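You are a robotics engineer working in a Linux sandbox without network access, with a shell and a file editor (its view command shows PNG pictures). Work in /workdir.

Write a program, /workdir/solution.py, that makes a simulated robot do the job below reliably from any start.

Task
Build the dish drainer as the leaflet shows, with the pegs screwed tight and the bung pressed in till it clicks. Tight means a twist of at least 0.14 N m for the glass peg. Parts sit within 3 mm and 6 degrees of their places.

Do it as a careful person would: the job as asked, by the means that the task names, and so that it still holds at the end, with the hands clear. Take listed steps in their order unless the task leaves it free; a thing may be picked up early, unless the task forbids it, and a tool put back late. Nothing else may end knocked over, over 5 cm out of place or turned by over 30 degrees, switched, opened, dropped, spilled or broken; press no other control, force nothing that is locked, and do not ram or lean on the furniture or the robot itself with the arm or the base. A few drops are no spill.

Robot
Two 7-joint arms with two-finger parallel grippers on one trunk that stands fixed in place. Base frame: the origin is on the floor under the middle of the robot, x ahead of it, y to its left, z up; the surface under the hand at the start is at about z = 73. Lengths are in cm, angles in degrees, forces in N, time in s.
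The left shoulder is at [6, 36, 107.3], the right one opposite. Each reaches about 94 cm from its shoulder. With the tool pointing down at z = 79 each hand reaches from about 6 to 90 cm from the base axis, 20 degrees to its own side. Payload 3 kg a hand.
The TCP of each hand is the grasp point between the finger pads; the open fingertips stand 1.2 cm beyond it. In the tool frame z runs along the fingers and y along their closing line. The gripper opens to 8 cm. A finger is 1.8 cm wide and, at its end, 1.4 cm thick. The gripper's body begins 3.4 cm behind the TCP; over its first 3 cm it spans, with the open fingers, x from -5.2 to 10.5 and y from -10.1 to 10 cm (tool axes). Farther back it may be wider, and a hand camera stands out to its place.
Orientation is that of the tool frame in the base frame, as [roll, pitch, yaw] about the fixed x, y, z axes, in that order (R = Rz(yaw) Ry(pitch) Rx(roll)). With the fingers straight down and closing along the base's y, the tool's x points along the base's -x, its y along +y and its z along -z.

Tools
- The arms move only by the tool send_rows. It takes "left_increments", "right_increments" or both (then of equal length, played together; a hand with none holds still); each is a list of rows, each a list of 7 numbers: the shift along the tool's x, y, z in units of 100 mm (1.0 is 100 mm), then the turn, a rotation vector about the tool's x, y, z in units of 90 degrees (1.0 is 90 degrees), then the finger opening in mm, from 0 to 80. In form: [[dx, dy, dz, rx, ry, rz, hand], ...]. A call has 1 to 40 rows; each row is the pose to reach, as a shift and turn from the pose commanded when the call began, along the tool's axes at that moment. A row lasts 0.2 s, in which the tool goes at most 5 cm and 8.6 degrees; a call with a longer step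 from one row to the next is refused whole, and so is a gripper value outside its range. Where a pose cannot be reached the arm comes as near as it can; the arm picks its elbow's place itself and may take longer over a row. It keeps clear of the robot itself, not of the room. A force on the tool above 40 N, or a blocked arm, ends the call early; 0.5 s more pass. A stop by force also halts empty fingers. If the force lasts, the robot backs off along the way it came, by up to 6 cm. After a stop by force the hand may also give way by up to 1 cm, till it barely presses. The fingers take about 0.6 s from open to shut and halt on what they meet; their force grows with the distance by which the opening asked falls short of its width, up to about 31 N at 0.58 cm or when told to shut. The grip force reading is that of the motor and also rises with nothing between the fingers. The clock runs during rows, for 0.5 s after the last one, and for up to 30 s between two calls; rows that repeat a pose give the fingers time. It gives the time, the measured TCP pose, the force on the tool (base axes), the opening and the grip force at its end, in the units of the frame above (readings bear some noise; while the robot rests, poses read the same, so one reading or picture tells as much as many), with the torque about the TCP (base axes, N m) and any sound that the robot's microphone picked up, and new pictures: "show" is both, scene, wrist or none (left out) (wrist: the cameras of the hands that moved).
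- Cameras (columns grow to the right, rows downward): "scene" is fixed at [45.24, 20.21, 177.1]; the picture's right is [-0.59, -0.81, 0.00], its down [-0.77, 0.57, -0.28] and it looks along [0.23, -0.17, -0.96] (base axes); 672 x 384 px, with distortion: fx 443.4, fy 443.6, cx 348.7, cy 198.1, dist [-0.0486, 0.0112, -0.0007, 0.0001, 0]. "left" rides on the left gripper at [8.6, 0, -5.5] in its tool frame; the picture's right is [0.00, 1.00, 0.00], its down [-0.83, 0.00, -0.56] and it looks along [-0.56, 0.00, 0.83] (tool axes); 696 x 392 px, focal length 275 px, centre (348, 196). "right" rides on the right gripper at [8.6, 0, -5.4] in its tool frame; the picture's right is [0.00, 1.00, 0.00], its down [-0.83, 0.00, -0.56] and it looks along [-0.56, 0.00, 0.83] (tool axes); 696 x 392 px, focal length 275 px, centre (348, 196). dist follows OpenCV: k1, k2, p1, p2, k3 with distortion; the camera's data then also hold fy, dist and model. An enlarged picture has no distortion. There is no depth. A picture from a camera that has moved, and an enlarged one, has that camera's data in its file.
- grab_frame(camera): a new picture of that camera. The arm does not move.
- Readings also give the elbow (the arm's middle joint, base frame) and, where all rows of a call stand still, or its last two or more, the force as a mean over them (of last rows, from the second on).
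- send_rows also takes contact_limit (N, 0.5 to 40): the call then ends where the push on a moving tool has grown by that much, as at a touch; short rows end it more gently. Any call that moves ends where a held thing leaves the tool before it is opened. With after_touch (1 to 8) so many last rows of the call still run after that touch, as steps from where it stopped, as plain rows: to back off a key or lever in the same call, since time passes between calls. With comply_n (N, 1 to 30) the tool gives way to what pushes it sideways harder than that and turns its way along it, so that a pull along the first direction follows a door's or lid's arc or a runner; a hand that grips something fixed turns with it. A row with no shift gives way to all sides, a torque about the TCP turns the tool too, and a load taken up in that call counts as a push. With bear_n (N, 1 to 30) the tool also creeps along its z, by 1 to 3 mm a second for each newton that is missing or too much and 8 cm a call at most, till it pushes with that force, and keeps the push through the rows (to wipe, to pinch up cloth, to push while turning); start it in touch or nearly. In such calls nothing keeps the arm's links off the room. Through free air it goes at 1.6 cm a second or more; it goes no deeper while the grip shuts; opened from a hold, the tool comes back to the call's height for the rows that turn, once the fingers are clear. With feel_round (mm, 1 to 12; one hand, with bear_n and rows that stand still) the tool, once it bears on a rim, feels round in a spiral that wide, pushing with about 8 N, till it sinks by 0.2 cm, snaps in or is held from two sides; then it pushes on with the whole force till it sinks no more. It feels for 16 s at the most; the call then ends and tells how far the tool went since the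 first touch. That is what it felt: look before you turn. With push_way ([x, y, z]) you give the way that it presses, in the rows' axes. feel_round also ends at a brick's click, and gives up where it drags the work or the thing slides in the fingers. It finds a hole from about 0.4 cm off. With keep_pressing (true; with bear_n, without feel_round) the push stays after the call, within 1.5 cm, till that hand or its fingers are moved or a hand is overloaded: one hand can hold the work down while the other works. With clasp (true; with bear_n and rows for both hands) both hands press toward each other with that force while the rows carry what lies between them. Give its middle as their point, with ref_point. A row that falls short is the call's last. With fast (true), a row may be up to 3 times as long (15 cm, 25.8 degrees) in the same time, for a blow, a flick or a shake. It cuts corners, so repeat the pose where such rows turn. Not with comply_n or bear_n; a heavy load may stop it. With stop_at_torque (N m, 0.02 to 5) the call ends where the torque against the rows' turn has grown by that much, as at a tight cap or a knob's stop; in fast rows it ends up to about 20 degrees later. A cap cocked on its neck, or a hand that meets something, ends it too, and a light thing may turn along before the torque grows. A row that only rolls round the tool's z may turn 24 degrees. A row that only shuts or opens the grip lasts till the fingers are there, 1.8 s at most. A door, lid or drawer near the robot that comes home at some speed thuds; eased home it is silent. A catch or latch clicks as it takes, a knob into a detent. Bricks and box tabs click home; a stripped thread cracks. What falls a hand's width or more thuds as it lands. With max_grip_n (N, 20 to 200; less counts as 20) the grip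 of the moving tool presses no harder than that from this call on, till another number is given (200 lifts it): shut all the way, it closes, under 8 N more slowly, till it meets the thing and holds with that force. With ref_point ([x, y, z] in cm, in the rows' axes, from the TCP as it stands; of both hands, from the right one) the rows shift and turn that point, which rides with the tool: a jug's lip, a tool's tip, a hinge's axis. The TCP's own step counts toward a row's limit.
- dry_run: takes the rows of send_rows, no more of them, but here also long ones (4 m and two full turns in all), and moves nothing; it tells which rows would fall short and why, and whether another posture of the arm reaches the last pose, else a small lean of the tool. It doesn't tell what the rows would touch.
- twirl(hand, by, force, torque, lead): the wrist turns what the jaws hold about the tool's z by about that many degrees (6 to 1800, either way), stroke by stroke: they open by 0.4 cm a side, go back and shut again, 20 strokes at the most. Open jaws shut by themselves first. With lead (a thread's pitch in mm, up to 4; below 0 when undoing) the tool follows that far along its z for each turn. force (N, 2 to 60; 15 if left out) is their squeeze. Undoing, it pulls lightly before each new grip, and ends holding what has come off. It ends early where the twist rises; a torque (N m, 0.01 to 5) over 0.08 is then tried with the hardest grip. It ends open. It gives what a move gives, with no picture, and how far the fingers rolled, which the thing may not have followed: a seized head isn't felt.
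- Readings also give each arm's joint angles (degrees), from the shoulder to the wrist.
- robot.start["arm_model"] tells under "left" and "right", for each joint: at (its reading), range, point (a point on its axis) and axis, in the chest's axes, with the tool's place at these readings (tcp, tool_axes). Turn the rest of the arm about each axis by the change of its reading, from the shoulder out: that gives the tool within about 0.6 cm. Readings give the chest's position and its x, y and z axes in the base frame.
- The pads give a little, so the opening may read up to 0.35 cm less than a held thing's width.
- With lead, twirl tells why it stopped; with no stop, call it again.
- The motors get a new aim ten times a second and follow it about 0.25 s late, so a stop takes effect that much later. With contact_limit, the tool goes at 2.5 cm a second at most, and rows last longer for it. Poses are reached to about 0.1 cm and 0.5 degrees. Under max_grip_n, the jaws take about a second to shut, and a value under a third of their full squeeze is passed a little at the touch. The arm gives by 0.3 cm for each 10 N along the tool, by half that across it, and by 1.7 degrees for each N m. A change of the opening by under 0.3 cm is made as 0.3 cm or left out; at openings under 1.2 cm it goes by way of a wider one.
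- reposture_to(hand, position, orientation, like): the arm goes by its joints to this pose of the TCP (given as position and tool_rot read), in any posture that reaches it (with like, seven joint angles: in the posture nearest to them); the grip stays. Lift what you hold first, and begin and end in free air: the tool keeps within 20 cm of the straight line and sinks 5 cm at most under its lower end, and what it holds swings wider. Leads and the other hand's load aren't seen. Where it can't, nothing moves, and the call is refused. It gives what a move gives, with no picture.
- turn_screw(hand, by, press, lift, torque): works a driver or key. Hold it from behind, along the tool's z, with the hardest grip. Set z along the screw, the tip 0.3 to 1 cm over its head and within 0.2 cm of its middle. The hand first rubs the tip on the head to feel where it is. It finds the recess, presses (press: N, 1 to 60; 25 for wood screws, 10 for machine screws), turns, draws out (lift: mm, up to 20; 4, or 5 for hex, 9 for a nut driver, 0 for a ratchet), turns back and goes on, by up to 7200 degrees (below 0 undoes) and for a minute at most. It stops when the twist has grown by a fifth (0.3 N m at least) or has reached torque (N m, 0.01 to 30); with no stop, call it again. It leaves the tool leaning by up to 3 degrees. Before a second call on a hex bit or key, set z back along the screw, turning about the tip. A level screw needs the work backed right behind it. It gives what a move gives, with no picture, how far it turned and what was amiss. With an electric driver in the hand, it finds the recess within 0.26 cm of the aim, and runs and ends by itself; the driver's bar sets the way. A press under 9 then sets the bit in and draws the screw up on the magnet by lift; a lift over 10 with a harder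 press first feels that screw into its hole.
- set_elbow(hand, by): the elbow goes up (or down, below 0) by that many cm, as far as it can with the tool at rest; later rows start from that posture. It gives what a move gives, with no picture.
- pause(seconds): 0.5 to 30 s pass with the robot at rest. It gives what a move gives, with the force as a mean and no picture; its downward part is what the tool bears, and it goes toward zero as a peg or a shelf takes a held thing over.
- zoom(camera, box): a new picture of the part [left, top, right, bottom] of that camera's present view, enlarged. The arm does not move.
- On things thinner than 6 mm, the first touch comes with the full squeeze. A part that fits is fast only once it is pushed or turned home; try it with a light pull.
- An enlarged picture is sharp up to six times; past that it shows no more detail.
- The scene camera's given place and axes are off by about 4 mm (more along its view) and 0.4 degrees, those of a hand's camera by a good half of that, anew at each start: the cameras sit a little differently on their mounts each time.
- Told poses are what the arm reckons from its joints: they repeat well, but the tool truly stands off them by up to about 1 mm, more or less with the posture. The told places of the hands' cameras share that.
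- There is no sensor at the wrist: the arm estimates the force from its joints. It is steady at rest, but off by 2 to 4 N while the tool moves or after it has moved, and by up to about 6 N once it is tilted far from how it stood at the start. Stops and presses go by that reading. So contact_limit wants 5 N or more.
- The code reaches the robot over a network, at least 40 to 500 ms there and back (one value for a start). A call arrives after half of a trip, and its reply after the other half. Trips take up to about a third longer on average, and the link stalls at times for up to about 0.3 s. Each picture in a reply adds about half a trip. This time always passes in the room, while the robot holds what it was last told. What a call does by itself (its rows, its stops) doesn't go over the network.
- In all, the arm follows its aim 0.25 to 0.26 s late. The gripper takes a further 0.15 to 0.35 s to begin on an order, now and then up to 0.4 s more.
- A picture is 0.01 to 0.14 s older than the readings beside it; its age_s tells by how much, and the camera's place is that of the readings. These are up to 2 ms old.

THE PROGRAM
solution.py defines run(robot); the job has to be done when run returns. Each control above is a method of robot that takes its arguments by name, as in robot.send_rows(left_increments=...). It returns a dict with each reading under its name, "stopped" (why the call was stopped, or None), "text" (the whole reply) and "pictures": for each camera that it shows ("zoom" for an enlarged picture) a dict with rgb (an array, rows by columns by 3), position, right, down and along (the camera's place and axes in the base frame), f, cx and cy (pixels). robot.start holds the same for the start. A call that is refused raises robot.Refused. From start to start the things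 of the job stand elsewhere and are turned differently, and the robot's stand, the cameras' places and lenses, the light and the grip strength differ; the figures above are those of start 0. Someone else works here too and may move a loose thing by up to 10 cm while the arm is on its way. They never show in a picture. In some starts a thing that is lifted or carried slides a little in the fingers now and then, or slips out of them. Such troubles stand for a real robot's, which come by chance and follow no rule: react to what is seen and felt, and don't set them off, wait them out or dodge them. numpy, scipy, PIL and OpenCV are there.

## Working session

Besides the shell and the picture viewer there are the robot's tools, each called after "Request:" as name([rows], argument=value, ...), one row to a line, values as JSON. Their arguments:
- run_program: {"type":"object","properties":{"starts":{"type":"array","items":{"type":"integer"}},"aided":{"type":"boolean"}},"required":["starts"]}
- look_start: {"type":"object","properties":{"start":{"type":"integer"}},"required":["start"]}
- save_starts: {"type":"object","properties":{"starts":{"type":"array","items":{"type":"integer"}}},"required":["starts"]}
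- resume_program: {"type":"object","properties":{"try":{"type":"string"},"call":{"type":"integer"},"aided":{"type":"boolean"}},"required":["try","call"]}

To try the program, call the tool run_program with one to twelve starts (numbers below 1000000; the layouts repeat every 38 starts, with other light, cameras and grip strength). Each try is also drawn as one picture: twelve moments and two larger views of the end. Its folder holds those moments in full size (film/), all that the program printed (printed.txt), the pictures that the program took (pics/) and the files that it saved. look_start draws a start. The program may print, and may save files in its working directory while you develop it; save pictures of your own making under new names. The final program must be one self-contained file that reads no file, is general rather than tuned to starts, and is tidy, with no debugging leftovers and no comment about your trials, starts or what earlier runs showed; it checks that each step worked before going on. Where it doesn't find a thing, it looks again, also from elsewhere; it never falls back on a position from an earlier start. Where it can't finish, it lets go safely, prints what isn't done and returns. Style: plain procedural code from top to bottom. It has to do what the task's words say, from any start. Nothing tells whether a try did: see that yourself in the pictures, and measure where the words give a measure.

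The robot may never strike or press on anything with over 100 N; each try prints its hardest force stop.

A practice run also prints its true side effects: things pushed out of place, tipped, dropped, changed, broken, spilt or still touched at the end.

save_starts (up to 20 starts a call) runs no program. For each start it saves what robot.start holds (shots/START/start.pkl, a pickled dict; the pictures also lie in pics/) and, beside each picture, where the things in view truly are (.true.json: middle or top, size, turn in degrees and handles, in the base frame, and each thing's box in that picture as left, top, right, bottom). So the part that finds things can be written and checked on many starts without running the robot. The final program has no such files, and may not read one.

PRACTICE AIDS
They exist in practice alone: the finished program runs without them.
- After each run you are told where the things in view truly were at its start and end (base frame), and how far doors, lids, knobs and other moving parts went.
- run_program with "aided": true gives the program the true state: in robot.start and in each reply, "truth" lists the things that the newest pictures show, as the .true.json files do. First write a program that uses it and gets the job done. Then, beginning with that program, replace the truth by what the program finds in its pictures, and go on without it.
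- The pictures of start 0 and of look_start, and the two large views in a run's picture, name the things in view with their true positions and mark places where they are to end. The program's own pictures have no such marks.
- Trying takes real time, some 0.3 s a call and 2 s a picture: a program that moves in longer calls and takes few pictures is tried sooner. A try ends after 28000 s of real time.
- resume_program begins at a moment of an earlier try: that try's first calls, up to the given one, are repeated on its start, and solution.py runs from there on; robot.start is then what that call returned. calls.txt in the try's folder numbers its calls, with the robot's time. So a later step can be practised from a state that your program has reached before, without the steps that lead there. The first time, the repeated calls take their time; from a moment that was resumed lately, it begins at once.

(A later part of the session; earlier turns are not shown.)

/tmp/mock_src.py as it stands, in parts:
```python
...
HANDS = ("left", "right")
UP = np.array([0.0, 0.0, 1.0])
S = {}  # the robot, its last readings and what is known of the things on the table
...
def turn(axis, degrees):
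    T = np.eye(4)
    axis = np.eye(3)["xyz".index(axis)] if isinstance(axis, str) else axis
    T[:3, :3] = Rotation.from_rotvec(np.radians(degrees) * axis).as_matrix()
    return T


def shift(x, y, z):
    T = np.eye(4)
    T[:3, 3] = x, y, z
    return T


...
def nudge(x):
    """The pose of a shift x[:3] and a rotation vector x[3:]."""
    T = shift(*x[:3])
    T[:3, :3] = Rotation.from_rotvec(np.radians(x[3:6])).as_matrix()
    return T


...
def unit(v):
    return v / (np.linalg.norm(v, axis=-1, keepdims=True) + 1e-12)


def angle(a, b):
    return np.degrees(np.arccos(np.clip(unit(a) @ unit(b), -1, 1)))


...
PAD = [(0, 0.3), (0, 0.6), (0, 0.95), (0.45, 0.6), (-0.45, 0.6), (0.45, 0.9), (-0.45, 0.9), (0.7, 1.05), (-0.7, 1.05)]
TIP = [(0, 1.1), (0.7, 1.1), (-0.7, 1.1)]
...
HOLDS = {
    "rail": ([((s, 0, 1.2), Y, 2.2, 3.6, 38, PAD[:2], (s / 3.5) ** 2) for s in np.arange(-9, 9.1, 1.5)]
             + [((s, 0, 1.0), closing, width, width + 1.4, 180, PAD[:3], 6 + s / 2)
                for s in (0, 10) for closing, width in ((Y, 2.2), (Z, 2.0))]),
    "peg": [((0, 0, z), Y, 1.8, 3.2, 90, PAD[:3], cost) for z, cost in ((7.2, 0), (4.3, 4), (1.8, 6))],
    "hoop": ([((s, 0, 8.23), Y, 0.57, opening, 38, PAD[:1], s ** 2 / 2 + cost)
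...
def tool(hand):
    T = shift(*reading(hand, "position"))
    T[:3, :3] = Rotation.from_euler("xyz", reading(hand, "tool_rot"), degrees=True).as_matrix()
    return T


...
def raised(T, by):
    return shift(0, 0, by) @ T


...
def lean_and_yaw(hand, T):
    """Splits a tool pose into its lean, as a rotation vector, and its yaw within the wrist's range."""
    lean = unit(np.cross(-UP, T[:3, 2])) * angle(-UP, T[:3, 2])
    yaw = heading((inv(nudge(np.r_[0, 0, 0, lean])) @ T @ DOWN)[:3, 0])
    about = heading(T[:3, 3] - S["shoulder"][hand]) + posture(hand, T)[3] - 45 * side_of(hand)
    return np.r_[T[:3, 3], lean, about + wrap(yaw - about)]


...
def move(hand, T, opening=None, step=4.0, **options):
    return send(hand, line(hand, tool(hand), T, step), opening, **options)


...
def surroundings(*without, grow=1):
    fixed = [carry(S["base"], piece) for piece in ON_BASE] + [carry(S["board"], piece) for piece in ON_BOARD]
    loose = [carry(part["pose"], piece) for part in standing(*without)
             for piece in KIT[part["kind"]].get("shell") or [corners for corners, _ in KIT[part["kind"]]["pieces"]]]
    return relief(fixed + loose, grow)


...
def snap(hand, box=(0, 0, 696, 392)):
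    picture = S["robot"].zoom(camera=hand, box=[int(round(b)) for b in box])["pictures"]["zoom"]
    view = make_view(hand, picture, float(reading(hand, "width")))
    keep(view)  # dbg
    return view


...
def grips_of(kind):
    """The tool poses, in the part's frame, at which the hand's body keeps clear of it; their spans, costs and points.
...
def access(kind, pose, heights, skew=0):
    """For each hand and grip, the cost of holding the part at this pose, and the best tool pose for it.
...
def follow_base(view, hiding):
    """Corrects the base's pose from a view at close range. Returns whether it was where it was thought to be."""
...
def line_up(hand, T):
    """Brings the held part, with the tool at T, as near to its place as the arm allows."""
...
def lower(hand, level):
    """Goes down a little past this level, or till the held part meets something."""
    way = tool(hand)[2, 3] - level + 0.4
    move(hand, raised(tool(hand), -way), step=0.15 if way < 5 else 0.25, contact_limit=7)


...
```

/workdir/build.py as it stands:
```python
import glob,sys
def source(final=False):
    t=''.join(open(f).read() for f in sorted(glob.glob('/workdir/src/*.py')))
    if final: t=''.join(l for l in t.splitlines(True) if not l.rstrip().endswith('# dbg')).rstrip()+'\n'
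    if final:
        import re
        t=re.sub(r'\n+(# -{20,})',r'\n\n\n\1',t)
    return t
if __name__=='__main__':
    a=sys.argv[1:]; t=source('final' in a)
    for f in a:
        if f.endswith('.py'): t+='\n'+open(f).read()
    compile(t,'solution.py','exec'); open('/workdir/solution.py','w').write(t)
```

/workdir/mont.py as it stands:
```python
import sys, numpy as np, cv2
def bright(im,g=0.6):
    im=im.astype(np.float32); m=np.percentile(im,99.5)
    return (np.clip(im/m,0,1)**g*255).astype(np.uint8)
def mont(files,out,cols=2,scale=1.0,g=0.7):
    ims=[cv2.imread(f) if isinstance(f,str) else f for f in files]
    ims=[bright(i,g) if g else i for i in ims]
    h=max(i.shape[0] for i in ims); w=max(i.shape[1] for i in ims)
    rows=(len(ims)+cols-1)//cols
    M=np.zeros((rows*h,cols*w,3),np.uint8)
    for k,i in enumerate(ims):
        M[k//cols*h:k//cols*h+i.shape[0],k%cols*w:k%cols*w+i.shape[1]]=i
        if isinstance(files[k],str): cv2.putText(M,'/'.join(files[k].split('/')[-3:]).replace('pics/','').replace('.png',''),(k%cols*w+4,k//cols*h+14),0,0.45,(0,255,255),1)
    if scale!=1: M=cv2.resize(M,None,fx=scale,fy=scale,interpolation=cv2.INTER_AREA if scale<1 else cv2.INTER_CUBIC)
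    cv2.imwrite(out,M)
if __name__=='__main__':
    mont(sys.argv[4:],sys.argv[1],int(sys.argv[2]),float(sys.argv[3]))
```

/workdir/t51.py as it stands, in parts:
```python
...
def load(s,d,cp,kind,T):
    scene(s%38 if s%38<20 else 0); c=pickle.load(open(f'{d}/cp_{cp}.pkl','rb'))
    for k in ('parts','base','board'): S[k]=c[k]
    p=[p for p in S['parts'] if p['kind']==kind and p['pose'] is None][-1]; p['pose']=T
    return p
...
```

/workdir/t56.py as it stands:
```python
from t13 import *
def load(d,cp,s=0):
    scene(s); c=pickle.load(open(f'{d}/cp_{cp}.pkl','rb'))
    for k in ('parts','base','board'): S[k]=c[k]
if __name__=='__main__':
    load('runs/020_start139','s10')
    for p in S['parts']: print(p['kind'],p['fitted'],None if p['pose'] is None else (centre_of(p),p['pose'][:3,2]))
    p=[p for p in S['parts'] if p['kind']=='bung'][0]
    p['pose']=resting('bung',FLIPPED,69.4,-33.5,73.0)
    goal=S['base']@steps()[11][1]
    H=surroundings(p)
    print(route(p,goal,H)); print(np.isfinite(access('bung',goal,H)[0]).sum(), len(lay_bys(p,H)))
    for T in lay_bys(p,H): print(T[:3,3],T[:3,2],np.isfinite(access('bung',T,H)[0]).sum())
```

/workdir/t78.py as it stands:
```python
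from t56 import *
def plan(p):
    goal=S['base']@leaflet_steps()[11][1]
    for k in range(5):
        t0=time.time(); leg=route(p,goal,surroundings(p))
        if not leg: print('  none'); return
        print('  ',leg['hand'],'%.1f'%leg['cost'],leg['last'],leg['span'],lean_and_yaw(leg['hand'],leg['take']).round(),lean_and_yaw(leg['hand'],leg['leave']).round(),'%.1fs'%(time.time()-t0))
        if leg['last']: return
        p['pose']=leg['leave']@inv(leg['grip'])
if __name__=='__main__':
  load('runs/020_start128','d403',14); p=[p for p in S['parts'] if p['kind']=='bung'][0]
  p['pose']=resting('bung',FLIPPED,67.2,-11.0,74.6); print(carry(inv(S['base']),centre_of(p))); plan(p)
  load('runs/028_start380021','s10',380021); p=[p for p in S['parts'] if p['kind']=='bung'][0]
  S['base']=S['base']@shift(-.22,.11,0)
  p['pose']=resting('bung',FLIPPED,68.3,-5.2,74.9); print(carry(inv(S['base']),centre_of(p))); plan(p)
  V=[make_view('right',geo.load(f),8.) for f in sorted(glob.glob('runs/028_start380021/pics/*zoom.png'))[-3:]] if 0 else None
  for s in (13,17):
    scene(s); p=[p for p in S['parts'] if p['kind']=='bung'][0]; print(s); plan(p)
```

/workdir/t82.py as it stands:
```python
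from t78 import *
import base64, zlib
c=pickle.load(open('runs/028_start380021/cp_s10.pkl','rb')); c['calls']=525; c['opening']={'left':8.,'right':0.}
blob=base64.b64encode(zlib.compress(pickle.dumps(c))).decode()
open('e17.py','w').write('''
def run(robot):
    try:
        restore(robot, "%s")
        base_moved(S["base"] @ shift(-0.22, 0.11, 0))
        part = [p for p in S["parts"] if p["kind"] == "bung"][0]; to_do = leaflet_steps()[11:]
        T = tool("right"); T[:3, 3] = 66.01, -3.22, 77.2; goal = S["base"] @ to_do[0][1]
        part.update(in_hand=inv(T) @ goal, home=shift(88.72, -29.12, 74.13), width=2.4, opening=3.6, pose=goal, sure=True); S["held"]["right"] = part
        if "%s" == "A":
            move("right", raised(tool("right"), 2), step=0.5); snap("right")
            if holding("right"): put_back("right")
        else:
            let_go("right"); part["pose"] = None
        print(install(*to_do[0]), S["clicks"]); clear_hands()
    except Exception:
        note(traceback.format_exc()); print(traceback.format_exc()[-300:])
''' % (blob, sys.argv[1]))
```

```bash
cd /workdir; cut -c1-200 runs/029_start380021/log.txt | grep -v "base q" | head -50; ls runs/029_start380021/*.jpg | head -3
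```

```text
1362.8 #526    r 5 [66.25 -3.23 79.08] y135 t15 e [-0.04  0.02 -0.12] [-0.1 -0.1 -0.1] F [-0.7  3.1 -9.9] T [-0.12 -0.21  0.23] w 2.26 q [   2   53   29   88  -12   50 -105   35  -31  120]  
1362.8 #527 pic right d0527 f275 w 2.26
1364.5 #528    r 0 [66.19 -3.27 79.36] y136 t15 e [0. 0. 0.] [0. 0. 0.] F [ 0.4  1.3 -0.5] T [-0.01  0.01  0.09] w 2.26 q [  18   48    9   88   10   50 -118   33  -26  122] set_elbow right hand out o
1367.1 #529    r 10 [55.53  0.46 78.29] y135 t6 e [ 0.  -0.  -0.2] [ 0.2  0.3 -0.2] F [-0.6 -0.4  0.5] T [ 0.01 -0.21 -0.05] w 2.28 q [  29   38    6  111    3   33 -103   28  -23  127] fast=False 
1367.1 #530 pic right d0530 f275 w 2.28
1367.1 #530 in hand bung q0.98 [ 0.02  0.    0.02 -0.01  0.01  0.  ]
1369.0 #531    r 5 [55.57  0.48 76.14] y136 t5 e [0.05 0.01 0.02] [ 0.  -0.2  0.3] F [0.5 0.8 0.9] T [-0.09 -0.06  0.19] w 2.28 q [  30   40    6  110    2   31 -103   29  -22  126] contact=8 
1370.9 #532    r 6 [55.46  0.48 75.51] y135 t5 e [-0.06  0.01  0.14] [ 0.  -0.2 -0.2] F [-2.1 -0.3  1.1] T [ 0.11 -0.25 -0.02] w 2.28 q [  30   41    6  110    2   30 -102   29  -22  126] contact=6 st
1371.9 #533    r 1 [55.46  0.48 75.5 ] y135 t5 e [ 0.    0.   -0.01] [0. 0. 0.] F [-2.2 -0.3  0.8] T [ 0.12 -0.26 -0.02] w 3.58 q [  30   41    6  110    2   30 -102   29  -22  126]  
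1373.6 #534    r 5 [55.68  0.28 83.46] y135 t5 e [ 0.04 -0.01 -0.03] [-0. -0. -0.] F [-2.2 -0.4  0.4] T [ 0.   -0.22 -0.04] w 3.58 q [  28   31    7  112    2   38 -102   26  -24  130]  
1376.2 #535    r 6 [ 54.51 -15.1   92.88] y75 t3 e [0.02 0.08 0.04] [-0.1  0.2  0.1] F [-1.   1.5 -0.8] T [-0.24 -0.14  0.  ] w 3.58 q [ 27   9  -4 130   5  43 -56  18 -31 137] fast=True 
1377.6 #536    r 4 [ 53.29 -30.64 101.03] y15 t1 e [-0.01 -0.    0.06] [ 0.3 -0.3 -0.1] F [-1.9  0.6  1.4] T [-0.17 -0.22 -0.05] w 3.58 q [ 19  -8 -12 137  -1  51  -8  10 -37 140] fast=True 
1378.6 #537    r 2 [ 53.03 -34.46 102.93] y-0 t0 e [ 0.03  0.04 -0.07] [-0.2  0.1 -0.2] F [-1.3  2.8 -1.5] T [-0.12 -0.07 -0.08] w 3.58 q [ 15 -10 -13 137  -3  54   4   9 -37 140] fast=True 
1381.2 #538    l 9 [54.81  4.02 86.34] y-80 t0 e [-0.02 -0.03  0.1 ] [-0.1 -0.1  0. ] F [-1.   1.6  0.5] T [-0.09 -0.08 -0.24] w 7.92 q [ 32  23   1 120  -1  36 -46  23  25 133] fast=True 
1381.2 #539 pic left d0539 f679 w 7.92
1383.4 #540    l 7 [51.86  0.51 86.23] y-0 t0 e [ 0.   -0.01 -0.01] [ 0.2  0.1 -0. ] F [0.2 1.1 0.4] T [ 0.09 -0.01 -0.19] w 7.92 q [ 48  24 -11 121   7  36  33  20  22 133] fast=True 
1383.4 #541 pic left d0541 f764 w 7.92
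1385.3 #542    l 5 [53.38 -2.43 86.23] y55 t0 e [-0.   -0.   -0.01] [-0.  -0.  -0.1] F [0.1 1.3 0.5] T [-0.17  0.05 -0.18] w 7.92 q [ 59  29 -21 114  15  40  84  20  19 131] fast=True 
1385.3 #543 pic left d0543 f577 w 7.92
1385.3 #543 find bung 2.03 [55.79  0.31 74.11] [-0.   -0.01  1.  ] yaw 64.0
1385.3 #543 leg bung left 6.1 True [ 55.83   0.28  74.7    3.86   6.51  -0.   -25.94] [  65.8    -3.05   76.52    5.32   -5.28    0.   -134.77]
1391.5 #544    l 0 [53.38 -2.42 86.24] y55 t0 e [0. 0. 0.] [0. 0. 0.] F [0.1 1.2 0.5] T [-0.15  0.04 -0.19] w 7.92 q [ 59  29 -21 114  15  40  84  20  19 131] set_elbow left hand out of reach, approac
1393.5 #545    l 7 [56.17  0.07 82.63] y-26 t8 e [ 0.   -0.01 -0.05] [-0.  -0.   0.2] F [-0.1  0.8  1.4] T [ 0.03 -0.12 -0.02] w 3.6 q [ 40  35  -4 106   4  47   7  26  21 129] fast=True 
1393.5 #546 pic left d0546 f551 w 3.6
1393.5 #546 take bung left q0.77 [-0.03  0.11  0.01 -0.02  0.02  0.71] [55.69  0.34 73.01]
1394.7 #547    l 2 [56.09  0.04 77.7 ] y-25 t8 e [ 0.03 -0.07  0.02] [0.  0.1 0.1] F [1.2 1.6 1.5] T [-0.09  0.14 -0.1 ] w 3.6 q [ 39  41  -4 104   5  43   7  27  20 126]  
1396.8 #548    l 7 [55.7   0.35 74.68] y-25 t8 e [-0.01  0.05 -0.03] [0.  0.1 0.1] F [0.5 1.  2.2] T [-0.01 -0.13  0.07] w 3.6 q [ 40  44  -5 104   6  40   6  28  19 124] contact=8 
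1397.8 #549    l 1 [55.71  0.36 74.66] y-25 t8 e [ 0.01  0.01 -0.02] [0. 0. 0.] F [0.7 0.8 2.1] T [ 0.   -0.1   0.09] w 2.18 q [ 40  44  -5 104   6  40   6  28  19 124]  
1399.2 #550    l 4 [55.67  0.39 77.71] y-25 t8 e [-0.04  0.03  0.05] [ 0.1  0.  -0. ] F [0.1 1.4 1.1] T [-0.06 -0.11 -0.22] w 2.18 q [ 40  40  -5 106   6  42   6  27  19 126]  
1404.4 #551    l 23 [65.83 -3.02 78.83] y-135 t8 e [0.01 0.   0.04] [-0.3 -0.2  0. ] F [-0.7  0.3  1.4] T [-0.06 -0.13 -0.23] w 2.26 q [ 28  50   8  86 -20  44 -88  32  21 121] fast=False 
1404.4 #552 pic left d0552 f275 w 2.26
1404.4 #552 in hand bung q0.98 [-0.02  0.   -0.01 -0.02  0.22 -0.  ]
1404.4 #552 socket q1.00 [ 0.01 -0.01 -0.    0.    0.   -0.  ]
1405.8 #553    l 2 [66.32 -3.1  77.59] y-135 t7 e [ 0.02 -0.03  0.03] [-0.1  0.1 -0.5] F [-2.   0.9  2. ] T [-0.08 -0.14 -0.09] w 2.28 q [ 27  53   8  83 -20  44 -88  32  21 120]  
1407.9 #554    l 11 [66.32 -3.18 77.21] y-135 t7 e [ 0.   -0.08  1.15] [-0.  0.  0.] F [0.1 1.2 3. ] T [-0.25  0.11 -0.09] w 2.28 q [ 27  54   8  83 -20  44 -88  32  21 120] contact=7 stopped in row 7
1407.9 #554 insert bung short 0.75 of 0.8
1411.6 #555    l 20 [66.32 -3.17 76.95] y-135 t7 e [0.   0.01 2.04] [-0.1  0.1  0. ] F [ 0.1 -1.   4.5] T [-0.14  0.07 -0.06] w 2.28 q [ 27  54   8  83 -20  44 -88  32  21 119] contact=27 stopped in r
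1411.6 #555 insert pushed short 0.49 0
1412.8 #556    l 1 [66.36 -3.07 76.84] y-135 t7 e [ 0.04  0.1  -0.11] [0. 0. 0.] F [ 0.4 -0.4  0.9] T [ 0.01 -0.01 -0.08] w 3.58 q [ 27  54   8  83 -20  44 -88  32  21 119]  
1414.5 #557    l 5 [66.04 -3.34 84.77] y-135 t7 e [-0.06 -0.01 -0.05] [-0.   0.   0.1] F [ 0.1 -0.2 -0.3] T [ 0.02  0.02 -0.16] w 3.58 q [ 26  45  10  86 -19  50 -89  31  22 124]  
1414.5 #558 pic left d0558 f275 w 3.58
1414.5 #558 in place bung q0.81 [-0.01  0.   -0.08 -0.07 -0.31 -0.01]
1417.1 #559    l 9 [66.46 -3.08 80.68] y-60 t0 e [0.08 0.02 0.03] [ 0.2 -0.1  0.4] F [-0.6  1.7  0. ] T [-0.11 -0.2  -0.13] w 0.0 q [ 32  50   1  83  -2  47 -26  31  20 122] fast=True 
1418.2 #560    l 2 [66.31 -3.04 79.31] y-60 t0 e [-0.07  0.06  0.06] [ 0.1 -0.2 -0.1] F [-0.3  0.1 -0.8] T [ 0.01  0.03 -0.06] w 0.0 q [ 32  51   2  83  -2  46 -26  31  20 121]  
1419.0 #561    l 1 [66.4  -3.16 79.19] y-60 t0 e [ 0.02 -0.06 -0.06] [ 0.1 -0.2 -0.1] F [-0.1  1.1  0.6] T [-0.07  0.08 -0.06] w 0.0 q [ 32  51   2  83  -2  46 -26  31  20 121]  
1424.4 #562    l 24 [66.53 -3.28 78.21] y-60 t0 e [ 0.13 -0.12  1.87] [-0.1  0.3  0. ] F [0.7 1.8 3.1] T [-0.15  0.06  0.01] w 0.0 q [ 32  53   2  82  -2  46 -26  32  20 120] contact=31 heard: snap | 
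1424.4 #562 pressed home short 0.06 1
1425.8 #563    l 4 [66.43 -3.15 86.17] y-60 t0 e [-0.11  0.13 -0.04] [-0. -0.  0.] F [ 0.2  0.5 -0.1] T [-0.03  0.12 -0.13] w 0.0 q [ 31  44   2  84  -2  52 -26  30  21 124]  
1429.6 #564    l 12 [ 53.09  56.43 102.89] y-0 t0 e [ 0.09 -0.07 -0.11] [ 0.   0.  -0.2] F [0.6 1.7 0.2] T [-0.22  0.07 -0.06] w 0.0 q [ -1  -3 -23 129  -2  54 -22  12  39 139] fast=True 
runs/029_start380021/d0530.jpg
runs/029_start380021/d0539.jpg
runs/029_start380021/d0541.jpg
```

```bash
cd /workdir && python3 - <<'EOF'
t=open('t82.py').read()
t=t.replace('''        if "%s" == "A":''','''        at = tool("right"); move("right", raised(at, 2), step=0.3); follow_base(snap("right"), []); hole = (S["base"] @ to_do[0][1])[:3, 3] - goal[:3, 3]
        U = shift(*hole) @ T; line_up("right", raised(U, 1.2)); lower("right", U[2, 3]); here = tool("right")
        move("right", shift(0.68, -0.55, -0.3) @ here, step=0.1, contact_limit=25); snap("right")
        if "%s" == "A":''')
open('t82.py','w').write(t)
EOF
python3 t82.py B; python3 build.py e17.py
```

```text
(no output)
```

Request:
resume_program(try="028_start380021", call=525)

```text
start 380021: the program ran to its end; ended at 1455 s after 48 calls; force stops 0; side effects: none; picture: runs/030_start380021/film.png
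truly, at the start (base frame, cm): beech rail middle [77.5, -12.7, 75.0], turned 0.0 degrees; beech rail middle [77.5, -18.5, 75.0], turned 0.0 degrees; plate hoop middle [84.5, 42.9, 78.8], turned -90.0 degrees; plate hoop middle [84.5, 39.7, 78.8], turned -90.0 degrees; plate hoop middle [84.5, 36.5, 78.8], turned -90.0 degrees; plate hoop middle [84.5, 33.3, 78.8], turned -90.0 degrees; plate hoop middle [84.5, 30.1, 78.8], turned -90.0 degrees; cutlery holder middle [69.7, 48.5, 78.2], turned 46.0 degrees; cutlery divider middle [69.2, 31.3, 79.2], turned -90.0 degrees; glass peg middle [66.0, -25.0, 78.3], turned 90.0 degrees; glass peg middle [71.8, -25.0, 78.3], turned 90.0 degrees; glass peg middle [77.6, -25.0, 78.3], turned 90.0 degrees; glass peg middle [83.4, -25.0, 78.3], turned 90.0 degrees; drain bung middle [88.8, -29.3, 75.1], turned -88.0 degrees; bottle pump middle [65.0, 82.0, 79.6], turned 0.0 degrees; palm brush middle [73.0, 82.5, 77.4], turned 90.0 degrees
truly, at the end (base frame, cm): beech rail middle [77.6, 12.3, 76.6], turned -89.0 degrees; beech rail middle [66.6, 12.1, 76.6], turned 91.0 degrees; plate hoop middle [84.5, 42.8, 78.8], turned -90.0 degrees; plate hoop middle [91.1, 32.1, 74.0], turned 62.0 degrees; plate hoop middle [72.0, 12.2, 80.6], turned -89.0 degrees; plate hoop middle [72.2, 6.1, 80.6], turned -89.0 degrees; plate hoop middle [72.1, 8.6, 80.6], turned -89.0 degrees; cutlery holder middle [74.7, 55.0, 75.8], turned 146.0 degrees; cutlery divider middle [69.1, 31.3, 79.2], turned -90.0 degrees; glass peg middle [77.3, 22.6, 81.9], turned 117.0 degrees; glass peg middle [66.8, 1.8, 81.9], turned 93.0 degrees; glass peg middle [77.8, 2.1, 81.9], turned 108.0 degrees; glass peg middle [66.3, 22.4, 81.9], turned 118.0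 degrees; drain bung middle [66.6, -3.6, 75.9], turned 40.0 degrees; bottle pump middle [65.0, 82.0, 79.6], turned 0.0 degrees; palm brush middle [73.0, 82.5, 77.4], turned 90.0 degrees
True 1
```

```bash
cd /workdir; D=$(ls -d runs/03*_start380021 | tail -1); echo $D; head -14 $D/log.txt | cut -c1-170; grep -vE "^[0-9.]+ #[0-9]+    [lr] |pic |base q" $D/log.txt | cut -c1-170 | head -60
```

```text
runs/030_start380021
1363.2 #526    r 7 [66.32 -3.29 79.58] y135 t15 e [ 0.03 -0.04  0.38] [-0.  -0.3 -0.1] F [-1.4  0.4  0.4] T [-0.15 -0.17 -0.09] w 2.26 q [   2   53   29   88  -12   50 -1
1363.2 #527 pic right d0527 f275 w 2.26
1363.2 #527 base q0.82 [ 0.   -0.1   0.01  0.   -0.    0.28] [-4.92  0.6   0.06  0.   -0.    0.51]
1364.5 #528    r 2 [65.95 -3.34 78.21] y135 t16 e [-0.12  0.01 -0.2 ] [0.  0.6 0. ] F [0.9 1.6 0.4] T [-0.15  0.01  0.33] w 2.26 q [   2   54   29   88  -12   50 -106   3
1365.3 #529    r 1 [66.12 -3.35 78.43] y135 t15 e [0.05 0.   0.02] [-0.1 -0.1 -0. ] F [-3.   1.1 -0.3] T [-0.22 -0.37 -0.07] w 2.26 q [   2   54   29   88  -12   49 -106 
1367.0 #530    r 11 [66.19 -3.33 77.89] y135 t15 e [0.07 0.02 1.08] [-0.1  0.1  0. ] F [-0.6  0.5  3. ] T [-0.1  -0.21  0.16] w 2.26 q [   2   54   29   87  -12   49 -106
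1369.7 #531    r 10 [66.69 -3.61 77.85] y136 t15 e [-0.18  0.27  0.26] [0.3 0.1 0.1] F [-5.4  4.5  7.2] T [-0.15 -0.06  0.26] w 2.26 q [   2   55   29   86  -12   50 -106
1369.7 #532 pic right d0532 f275 w 2.26
1371.7 #533    r 1 [66.65 -3.64 77.91] y136 t15 e [-0.04 -0.03  0.06] [0. 0. 0.] F [-3.5  1.3  0.4] T [-0.07 -0.32  0.06] w 3.55 q [   2   55   29   86  -12   50 -106   3
1373.3 #534    r 5 [67.29 -4.47 85.35] y136 t15 e [ 0.07 -0.27 -0.45] [ 0.1 -0.2 -0.1] F [-0.5  0.3  0.4] T [-0.19 -0.01 -0.08] w 3.55 q [  -1   48   31   88  -10   56 -1
1374.8 #535    r 0 [67.29 -4.44 85.45] y136 t15 e [0. 0. 0.] [0. 0. 0.] F [-2.7  0.6 -0.2] T [-0.08 -0.3  -0.03] w 3.55 q [  22   43    3   88   15   56 -120   31  -26  1
1377.5 #536    r 10 [60.9   4.49 96.54] y-12 t3 e [-0.06  0.02 -0.03] [-0.2  0.  -0.6] F [-1.5  1.7  2.7] T [-0.21 -0.05 -0.06] w 7.99 q [ 56  32 -25  92  18  60  37  22 
1378.7 #537    r 3 [59.    7.17 99.88] y-55 t0 e [-0.06  0.02 -0.06] [ 0.1 -0.1 -0.4] F [-0.4  0.5 -1.8] T [ 0.   -0.14  0.13] w 7.99 q [ 67  32 -34  90  19  64  84  19 -
1379.8 #538    r 0 [58.99  7.2  99.89] y-55 t0 e [0. 0. 0.] [0. 0. 0.] F [-1.2 -0.7 -0.2] T [-0.02 -0.04  0.15] w 7.99 q [ 60  30 -25  91  14  63  86  20 -19 131] set_elb
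1385.4 #545 find bung 1.58 [66.31 -3.35 76.79] [-0.  0.  1.] yaw -84.9
1405.2 #552 find bung 1.81 [66.35 -3.4  76.87] [ 0. -0.  1.] yaw 126.1
1405.2 #552 leg bung left 7.9 True [ 66.35  -3.4   78.12   0.     0.    -0.   -53.89] [ 65.89  -3.15  77.18   0.    -0.     0.   -59.49]
1425.3 #556 take bung left q0.77 [-0.01 -0.14 -0.02  0.01  0.02 -2.67] [66.47 -3.33 75.75]
1433.3 #562 in hand bung q0.96 [-0.03 -0.    0.06  0.13  0.72  0.  ]
1433.3 #562 socket q0.10 [-0.05  0.02 -0.    0.    0.    0.  ]
1441.1 #566 in hand bung q0.98 [-0.04  0.    0.03  0.17  0.24 -0.01]
1441.1 #566 socket q1.00 [-0.01 -0.01  0.   -0.   -0.    0.  ]
1444.4 #568 insert bung short 0.68 of 0.8
1448.9 #569 insert pushed short -0.02 1
```

```bash
cd /workdir && python3 - <<'EOF'
t=open('t82.py').read()
a=t.index('        U = shift(*hole)'); b=t.index('        if "%s" == "A":')
t=t[:a]+'''        move("right", raised(tool("right"), 3)); move("right", shift(%s) @ shift(*hole) @ T @ turn("y", %s))
'''+t[b:]
t=t.replace("% (blob, sys.argv[1]))","% (blob, sys.argv[2], sys.argv[3], sys.argv[1]))")
open('t82.py','w').write(t)
EOF
python3 t82.py B "1.1, -0.9, 3.5" -20; python3 build.py e17.py
```

```text
(no output)
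```

Request:
resume_program(try="028_start380021", call=525)

```text
start 380021: the program ran to its end; ended at 1451 s after 44 calls; force stops 1, the hardest at 40 N; side effects: none; picture: runs/031_start380021/film.png
truly, at the start (base frame, cm): beech rail middle [77.5, -12.7, 75.0], turned 0.0 degrees; beech rail middle [77.5, -18.5, 75.0], turned 0.0 degrees; plate hoop middle [84.5, 42.9, 78.8], turned -90.0 degrees; plate hoop middle [84.5, 39.7, 78.8], turned -90.0 degrees; plate hoop middle [84.5, 36.5, 78.8], turned -90.0 degrees; plate hoop middle [84.5, 33.3, 78.8], turned -90.0 degrees; plate hoop middle [84.5, 30.1, 78.8], turned -90.0 degrees; cutlery holder middle [69.7, 48.5, 78.2], turned 46.0 degrees; cutlery divider middle [69.2, 31.3, 79.2], turned -90.0 degrees; glass peg middle [66.0, -25.0, 78.3], turned 90.0 degrees; glass peg middle [71.8, -25.0, 78.3], turned 90.0 degrees; glass peg middle [77.6, -25.0, 78.3], turned 90.0 degrees; glass peg middle [83.4, -25.0, 78.3], turned 90.0 degrees; drain bung middle [88.8, -29.3, 75.1], turned -88.0 degrees; bottle pump middle [65.0, 82.0, 79.6], turned 0.0 degrees; palm brush middle [73.0, 82.5, 77.4], turned 90.0 degrees
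truly, at the end (base frame, cm): beech rail middle [77.4, 12.5, 76.6], turned -90.0 degrees; beech rail middle [66.4, 12.4, 76.6], turned 90.0 degrees; plate hoop middle [84.5, 42.8, 78.8], turned -90.0 degrees; plate hoop middle [91.1, 32.1, 74.0], turned 62.0 degrees; plate hoop middle [71.8, 12.5, 80.6], turned -89.0 degrees; plate hoop middle [71.9, 6.4, 80.6], turned -89.0 degrees; plate hoop middle [71.9, 8.9, 80.6], turned -89.0 degrees; cutlery holder middle [74.7, 55.0, 75.8], turned 146.0 degrees; cutlery divider middle [69.1, 31.3, 79.2], turned -90.0 degrees; glass peg middle [77.3, 22.8, 81.9], turned 116.0 degrees; glass peg middle [66.4, 2.2, 81.9], turned 92.0 degrees; glass peg middle [77.4, 2.3, 81.9], turned 107.0 degrees; glass peg middle [66.3, 22.8, 81.9], turned 117.0 degrees; drain bung middle [66.2, -3.2, 75.9], turned 58.0 degrees; bottle pump middle [65.0, 82.0, 79.6], turned 0.0 degrees; palm brush middle [73.0, 82.5, 77.4], turned 90.0 degrees
True 1
```

```bash
cd /workdir; D=$(ls -d runs/03*_start380021 | tail -1); echo $D; grep -vE "^[0-9.]+ #[0-9]+    [lr] |pic |base q|socket" $D/log.txt | cut -c1-170 | head -60
```

```text
runs/031_start380021
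1379.3 #540 find bung 1.67 [65.88 -3.02 76.56] [-0.37  0.37  0.85] yaw 146.1
1398.8 #547 find bung 1.90 [65.87 -3.01 76.58] [-0.31  0.39  0.87] yaw -75.3
1398.8 #547 leg bung right 12.6 True [ 65.8   -2.98  77.44   7.94   1.85  -0.   -56.44] [ 66.15  -3.41  76.71  26.28  26.75  -0.   -44.49]
1419.4 #550 take bung right q0.99 [ 0.02 -0.03 -0.   -0.19 -0.03 -0.3 ] [66.19 -3.47 75.63]
1429.2 #557 in hand bung q0.94 [ 0.04 -0.    0.07  0.   -0.3   0.01]
1432.5 #559 insert bung short 0.75 of 0.8
1435.1 #560 insert pushed short 0.36 0
1437.8 #563 in place bung q0.52 [ 0.01  0.01  0.24 -0.04  0.06 -0.  ]
1446.8 #566 pressed home short 0.07 1
```

```bash
cd /workdir && grep -n -iE "force on the tool (rose|above|passed|went)|40 N|force stop" runs/031_start380021/log.txt | cut -c1-420; awk '$1>=1429 && $1<=1448' runs/031_start380021/log.txt | cut -c1-330; python3 t82.py B "2.6, -2.3, 3.0" -25; python3 build.py e17.py
```

```text
44:1435.1 #560    r 20 [66.28 -3.36 77.14] y-45 t38 e [0.01 0.01 1.91] [ 0.1 -0.1 -0.1] F [0.2 1.4 3.3] T [-0.14 -0.08  0.31] w 2.26 q [ 15  59   8  73  29  69  49  36 -27 117] contact=27 stopped in row 11 (right hand): the force on the tool passed its limit at 40 N (the readings are from after the stop); the commanded pose is now the measured one
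1429.2 #556    r 4 [66.06 -3.35 78.96] y-44 t37 e [-0.02 -0.01 -0.08] [-0.1 -0.1  0.3] F [ 0.   1.4 -0.8] T [-0.11 -0.09 -0.01] w 2.26 q [ 15  56   8  75  29  69  49  36 -27 118] fast=False 
1429.2 #557 pic right d0557 f275 w 2.26
1429.2 #557 in hand bung q0.94 [ 0.04 -0.    0.07  0.   -0.3   0.01]
1429.2 #557 base q0.73 [ 0.06 -0.02  0.   -0.   -0.    0.01] [-4.86  0.58  0.06  0.   -0.    0.52]
1429.2 #557 socket q0.00 [ 0. -0. -0. -0.  0. -0.]
1430.5 #558    r 2 [66.25 -3.37 77.89] y-45 t38 e [0.06 0.04 0.01] [-0.2  0.2 -0.2] F [-1.6  0.6  1.3] T [-0.1  -0.36  0.06] w 2.26 q [ 15  58   8  74  29  69  49  36 -27 117]  
1432.5 #559    r 11 [66.27 -3.37 77.53] y-45 t38 e [0.02 0.   1.15] [-0. -0. -0.] F [-0.4  3.3  4.6] T [-0.29 -0.07  0.27] w 2.26 q [ 15  59   8  74  29  69  49  36 -27 117] contact=7 stopped in row 7 (right hand): the force on the tool changed by as much as was asked; the commanded pose now lies on the row's line, as far along 
1432.5 #559 insert bung short 0.75 of 0.8
1435.1 #560    r 20 [66.28 -3.36 77.14] y-45 t38 e [0.01 0.01 1.91] [ 0.1 -0.1 -0.1] F [0.2 1.4 3.3] T [-0.14 -0.08  0.31] w 2.26 q [ 15  59   8  73  29  69  49  36 -27 117] contact=27 stopped in row 11 (right hand): the force on the tool passed its limit at 40 N (the readings are from after the stop); the commanded pose is now 
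1435.1 #560 insert pushed short 0.36 0
1436.2 #561    r 1 [66.27 -3.37 77.13] y-45 t38 e [-0.01 -0.01 -0.01] [0. 0. 0.] F [0.5 1.3 1.2] T [-0.17 -0.05  0.37] w 3.55 q [ 15  59   8  73  29  68  49  36 -27 117]  
1437.8 #562    r 5 [67.61 -4.69 84.39] y-45 t38 e [ 0.03 -0.03 -0.11] [-0.1  0.1  0.1] F [ 0.1  1.7 -0.6] T [0.11 0.03 0.28] w 3.55 q [ 13  53   8  74  28  75  51  35 -28 120]  
1437.8 #563 pic right d0563 f275 w 3.55
1437.8 #563 base q0.98 [-0.05 -0.   -0.    0.    0.   -0.07] [-4.91  0.58  0.06  0.   -0.    0.45]
1437.8 #563 in place bung q0.52 [ 0.01  0.01  0.24 -0.04  0.06 -0.  ]
1440.5 #564    r 9 [65.89 -3.15 80.76] y-60 t0 e [0.   0.01 0.08] [ 0.3 -0.1  0.1] F [ 0.3  0.2 -0.1] T [ 0.01 -0.01  0.02] w 0.0 q [ 36  44  -8  95   9  42  83  29 -21 125] fast=True 
1441.5 #565    r 2 [65.92 -3.19 79.28] y-60 t0 e [ 0.03 -0.03  0.  ] [-0.1 -0.1  0.1] F [-1.2  1.6  2.5] T [-0.18 -0.22  0.23] w 0.0 q [ 36  46  -8  94   9  41  84  30 -20 124]  
1446.8 #566    r 24 [66.05 -3.17 78.25] y-60 t0 e [0.13 0.02 1.82] [ 0.   0.  -0.1] F [0.1 1.1 3.9] T [-0.26  0.01 -0.08] w 0.0 q [ 36  47  -8  93   9  40  83  30 -20 123] contact=31 heard: snap | stopped in row 23 (right hand): the force on the tool changed by as much as was asked; the commanded pose now lies on the row's line,
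1446.8 #566 pressed home short 0.07 1
```

Request:
resume_program(try="028_start380021", call=525)

```text
start 380021: the program ran to its end; ended at 1420 s after 23 calls; force stops 0; side effects: none; picture: runs/032_start380021/film.png
truly, at the start (base frame, cm): beech rail middle [77.5, -12.7, 75.0], turned 0.0 degrees; beech rail middle [77.5, -18.5, 75.0], turned 0.0 degrees; plate hoop middle [84.5, 42.9, 78.8], turned -90.0 degrees; plate hoop middle [84.5, 39.7, 78.8], turned -90.0 degrees; plate hoop middle [84.5, 36.5, 78.8], turned -90.0 degrees; plate hoop middle [84.5, 33.3, 78.8], turned -90.0 degrees; plate hoop middle [84.5, 30.1, 78.8], turned -90.0 degrees; cutlery holder middle [69.7, 48.5, 78.2], turned 46.0 degrees; cutlery divider middle [69.2, 31.3, 79.2], turned -90.0 degrees; glass peg middle [66.0, -25.0, 78.3], turned 90.0 degrees; glass peg middle [71.8, -25.0, 78.3], turned 90.0 degrees; glass peg middle [77.6, -25.0, 78.3], turned 90.0 degrees; glass peg middle [83.4, -25.0, 78.3], turned 90.0 degrees; drain bung middle [88.8, -29.3, 75.1], turned -88.0 degrees; bottle pump middle [65.0, 82.0, 79.6], turned 0.0 degrees; palm brush middle [73.0, 82.5, 77.4], turned 90.0 degrees
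truly, at the end (base frame, cm): beech rail middle [77.3, 12.5, 76.6], turned -90.0 degrees; beech rail middle [66.3, 12.4, 76.6], turned 90.0 degrees; plate hoop middle [84.5, 42.8, 78.8], turned -90.0 degrees; plate hoop middle [91.1, 32.1, 74.0], turned 62.0 degrees; plate hoop middle [71.8, 12.5, 80.6], turned -90.0 degrees; plate hoop middle [71.8, 6.4, 80.6], turned -90.0 degrees; plate hoop middle [71.8, 8.9, 80.6], turned -90.0 degrees; cutlery holder middle [74.7, 55.0, 75.8], turned 146.0 degrees; cutlery divider middle [69.1, 31.3, 79.2], turned -90.0 degrees; glass peg middle [77.2, 22.8, 81.9], turned 116.0 degrees; glass peg middle [66.4, 2.1, 81.9], turned 92.0 degrees; glass peg middle [77.4, 2.2, 81.9], turned 107.0 degrees; glass peg middle [66.2, 22.7, 81.9], turned 117.0 degrees; drain bung middle [68.6, -5.4, 75.8], turned 42.0 degrees; bottle pump middle [65.0, 82.0, 79.6], turned 0.0 degrees; palm brush middle [73.0, 82.5, 77.4], turned 90.0 degrees
False 0
```

```bash
cd /workdir; D=$(ls -d runs/03*_start380021 | tail -1); echo $D; grep -vE "^[0-9.]+ #[0-9]+    [lr] |pic |base q|socket" $D/log.txt | cut -c1-170 | head -60
```

```text
runs/032_start380021
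1378.3 #539 find bung 1.81 [68.5  -5.21 75.86] [ 0.61 -0.35  0.71] yaw -24.4
1401.3 #546 find bung 2.08 [68.49 -5.21 75.91] [ 0.61 -0.4   0.68] yaw -117.5
1401.3 #546 drag bung inf left [0. 3. 0.]
1401.3 #546 drag bung inf left [0. 3. 0.]
```

```bash
cd /workdir && cat > t83.py <<'EOF'
from t78 import *
load('runs/028_start380021','s10',380021); p=[p for p in S['parts'] if p['kind']=='bung'][0]
S['base']=S['board']@nudge([-4.92,.58,.06,0,0,.45])
z=unit(np.array([.61,-.4,.68])); p['pose']=shift(68.49,-5.21,75.91)@turn(unit(np.cross(UP,z)),angle(UP,z))@shift(0,0,-1.1)
H0=list(HOLDS['bung'])
for extra in ([],[((0,0,1.8),Y,2.4,3.0,135,PAD[2:3],10)],[((0,0,1.8),Y,2.4,3.0,135,TIP,10)],[((0,0,1.4),Y,2.4,3.0,135,TIP,10)]):
    HOLDS['bung']=H0+extra; S['grips'].clear()
    for skew in (0,20,-20):
        cost,tools=access('bung',p['pose'],surroundings(p),skew); G,sp,gc,pt=grips_of('bung'); tot=cost+gc
        h,g=np.unravel_index(np.argmin(tot),tot.shape); print(len(G),skew,np.isfinite(tot).sum(),'%.1f'%tot[h,g],HANDS[h],pt[g],lean_and_yaw(HANDS[h],tools[h,g]))
EOF
python3 t83.py; python3 mont.py /tmp/m.png 3 0.7 $(ls runs/032_start380021/d*.jpg | tail -3)
```

```text
681 0 0 inf left [0.  0.  1.4] [  68.52   -5.21   75.89  -88.54 -107.29    0.    -77.31]
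681 20 0 inf left [0.  0.  1.4] [  68.49   -5.26   75.89  -46.5  -131.1     0.    -57.31]
681 -20 0 inf left [0.  0.  1.4] [  68.57   -5.16   75.89 -119.89  -70.54    0.    -97.31]
718 0 0 inf left [0.  0.  1.4] [  68.52   -5.21   75.89  -88.54 -107.29    0.    -77.31]
718 20 4 14.5 right [0.  0.  1.8] [ 69.06  -5.56  77.32   4.13   8.84  -0.   -10.84]
718 -20 3 14.8 right [0.  0.  1.8] [ 68.91  -5.54  77.34   3.02  -0.61   0.   129.01]
792 0 18 14.4 left [0.  0.  1.8] [ 68.33  -5.19  77.51   3.05   0.46  -0.   -30.99]
792 20 12 14.3 right [0.  0.  1.8] [ 69.09  -5.57  77.47   4.13   8.84  -0.   -10.84]
792 -20 21 14.6 right [0.  0.  1.8] [ 68.91  -5.55  77.49   3.02  -0.61   0.   129.01]
792 0 4 15.2 left [0.  0.  1.4] [ 68.08  -5.03  77.24   3.05   0.46  -0.   -30.99]
792 20 4 15.5 left [0.  0.  1.4] [ 69.39  -5.52  77.19   2.71   1.47  -0.   -10.99]
792 -20 5 15.3 left [0.  0.  1.4] [ 69.1   -5.93  77.19   3.02  -0.61   0.   -50.99]
```

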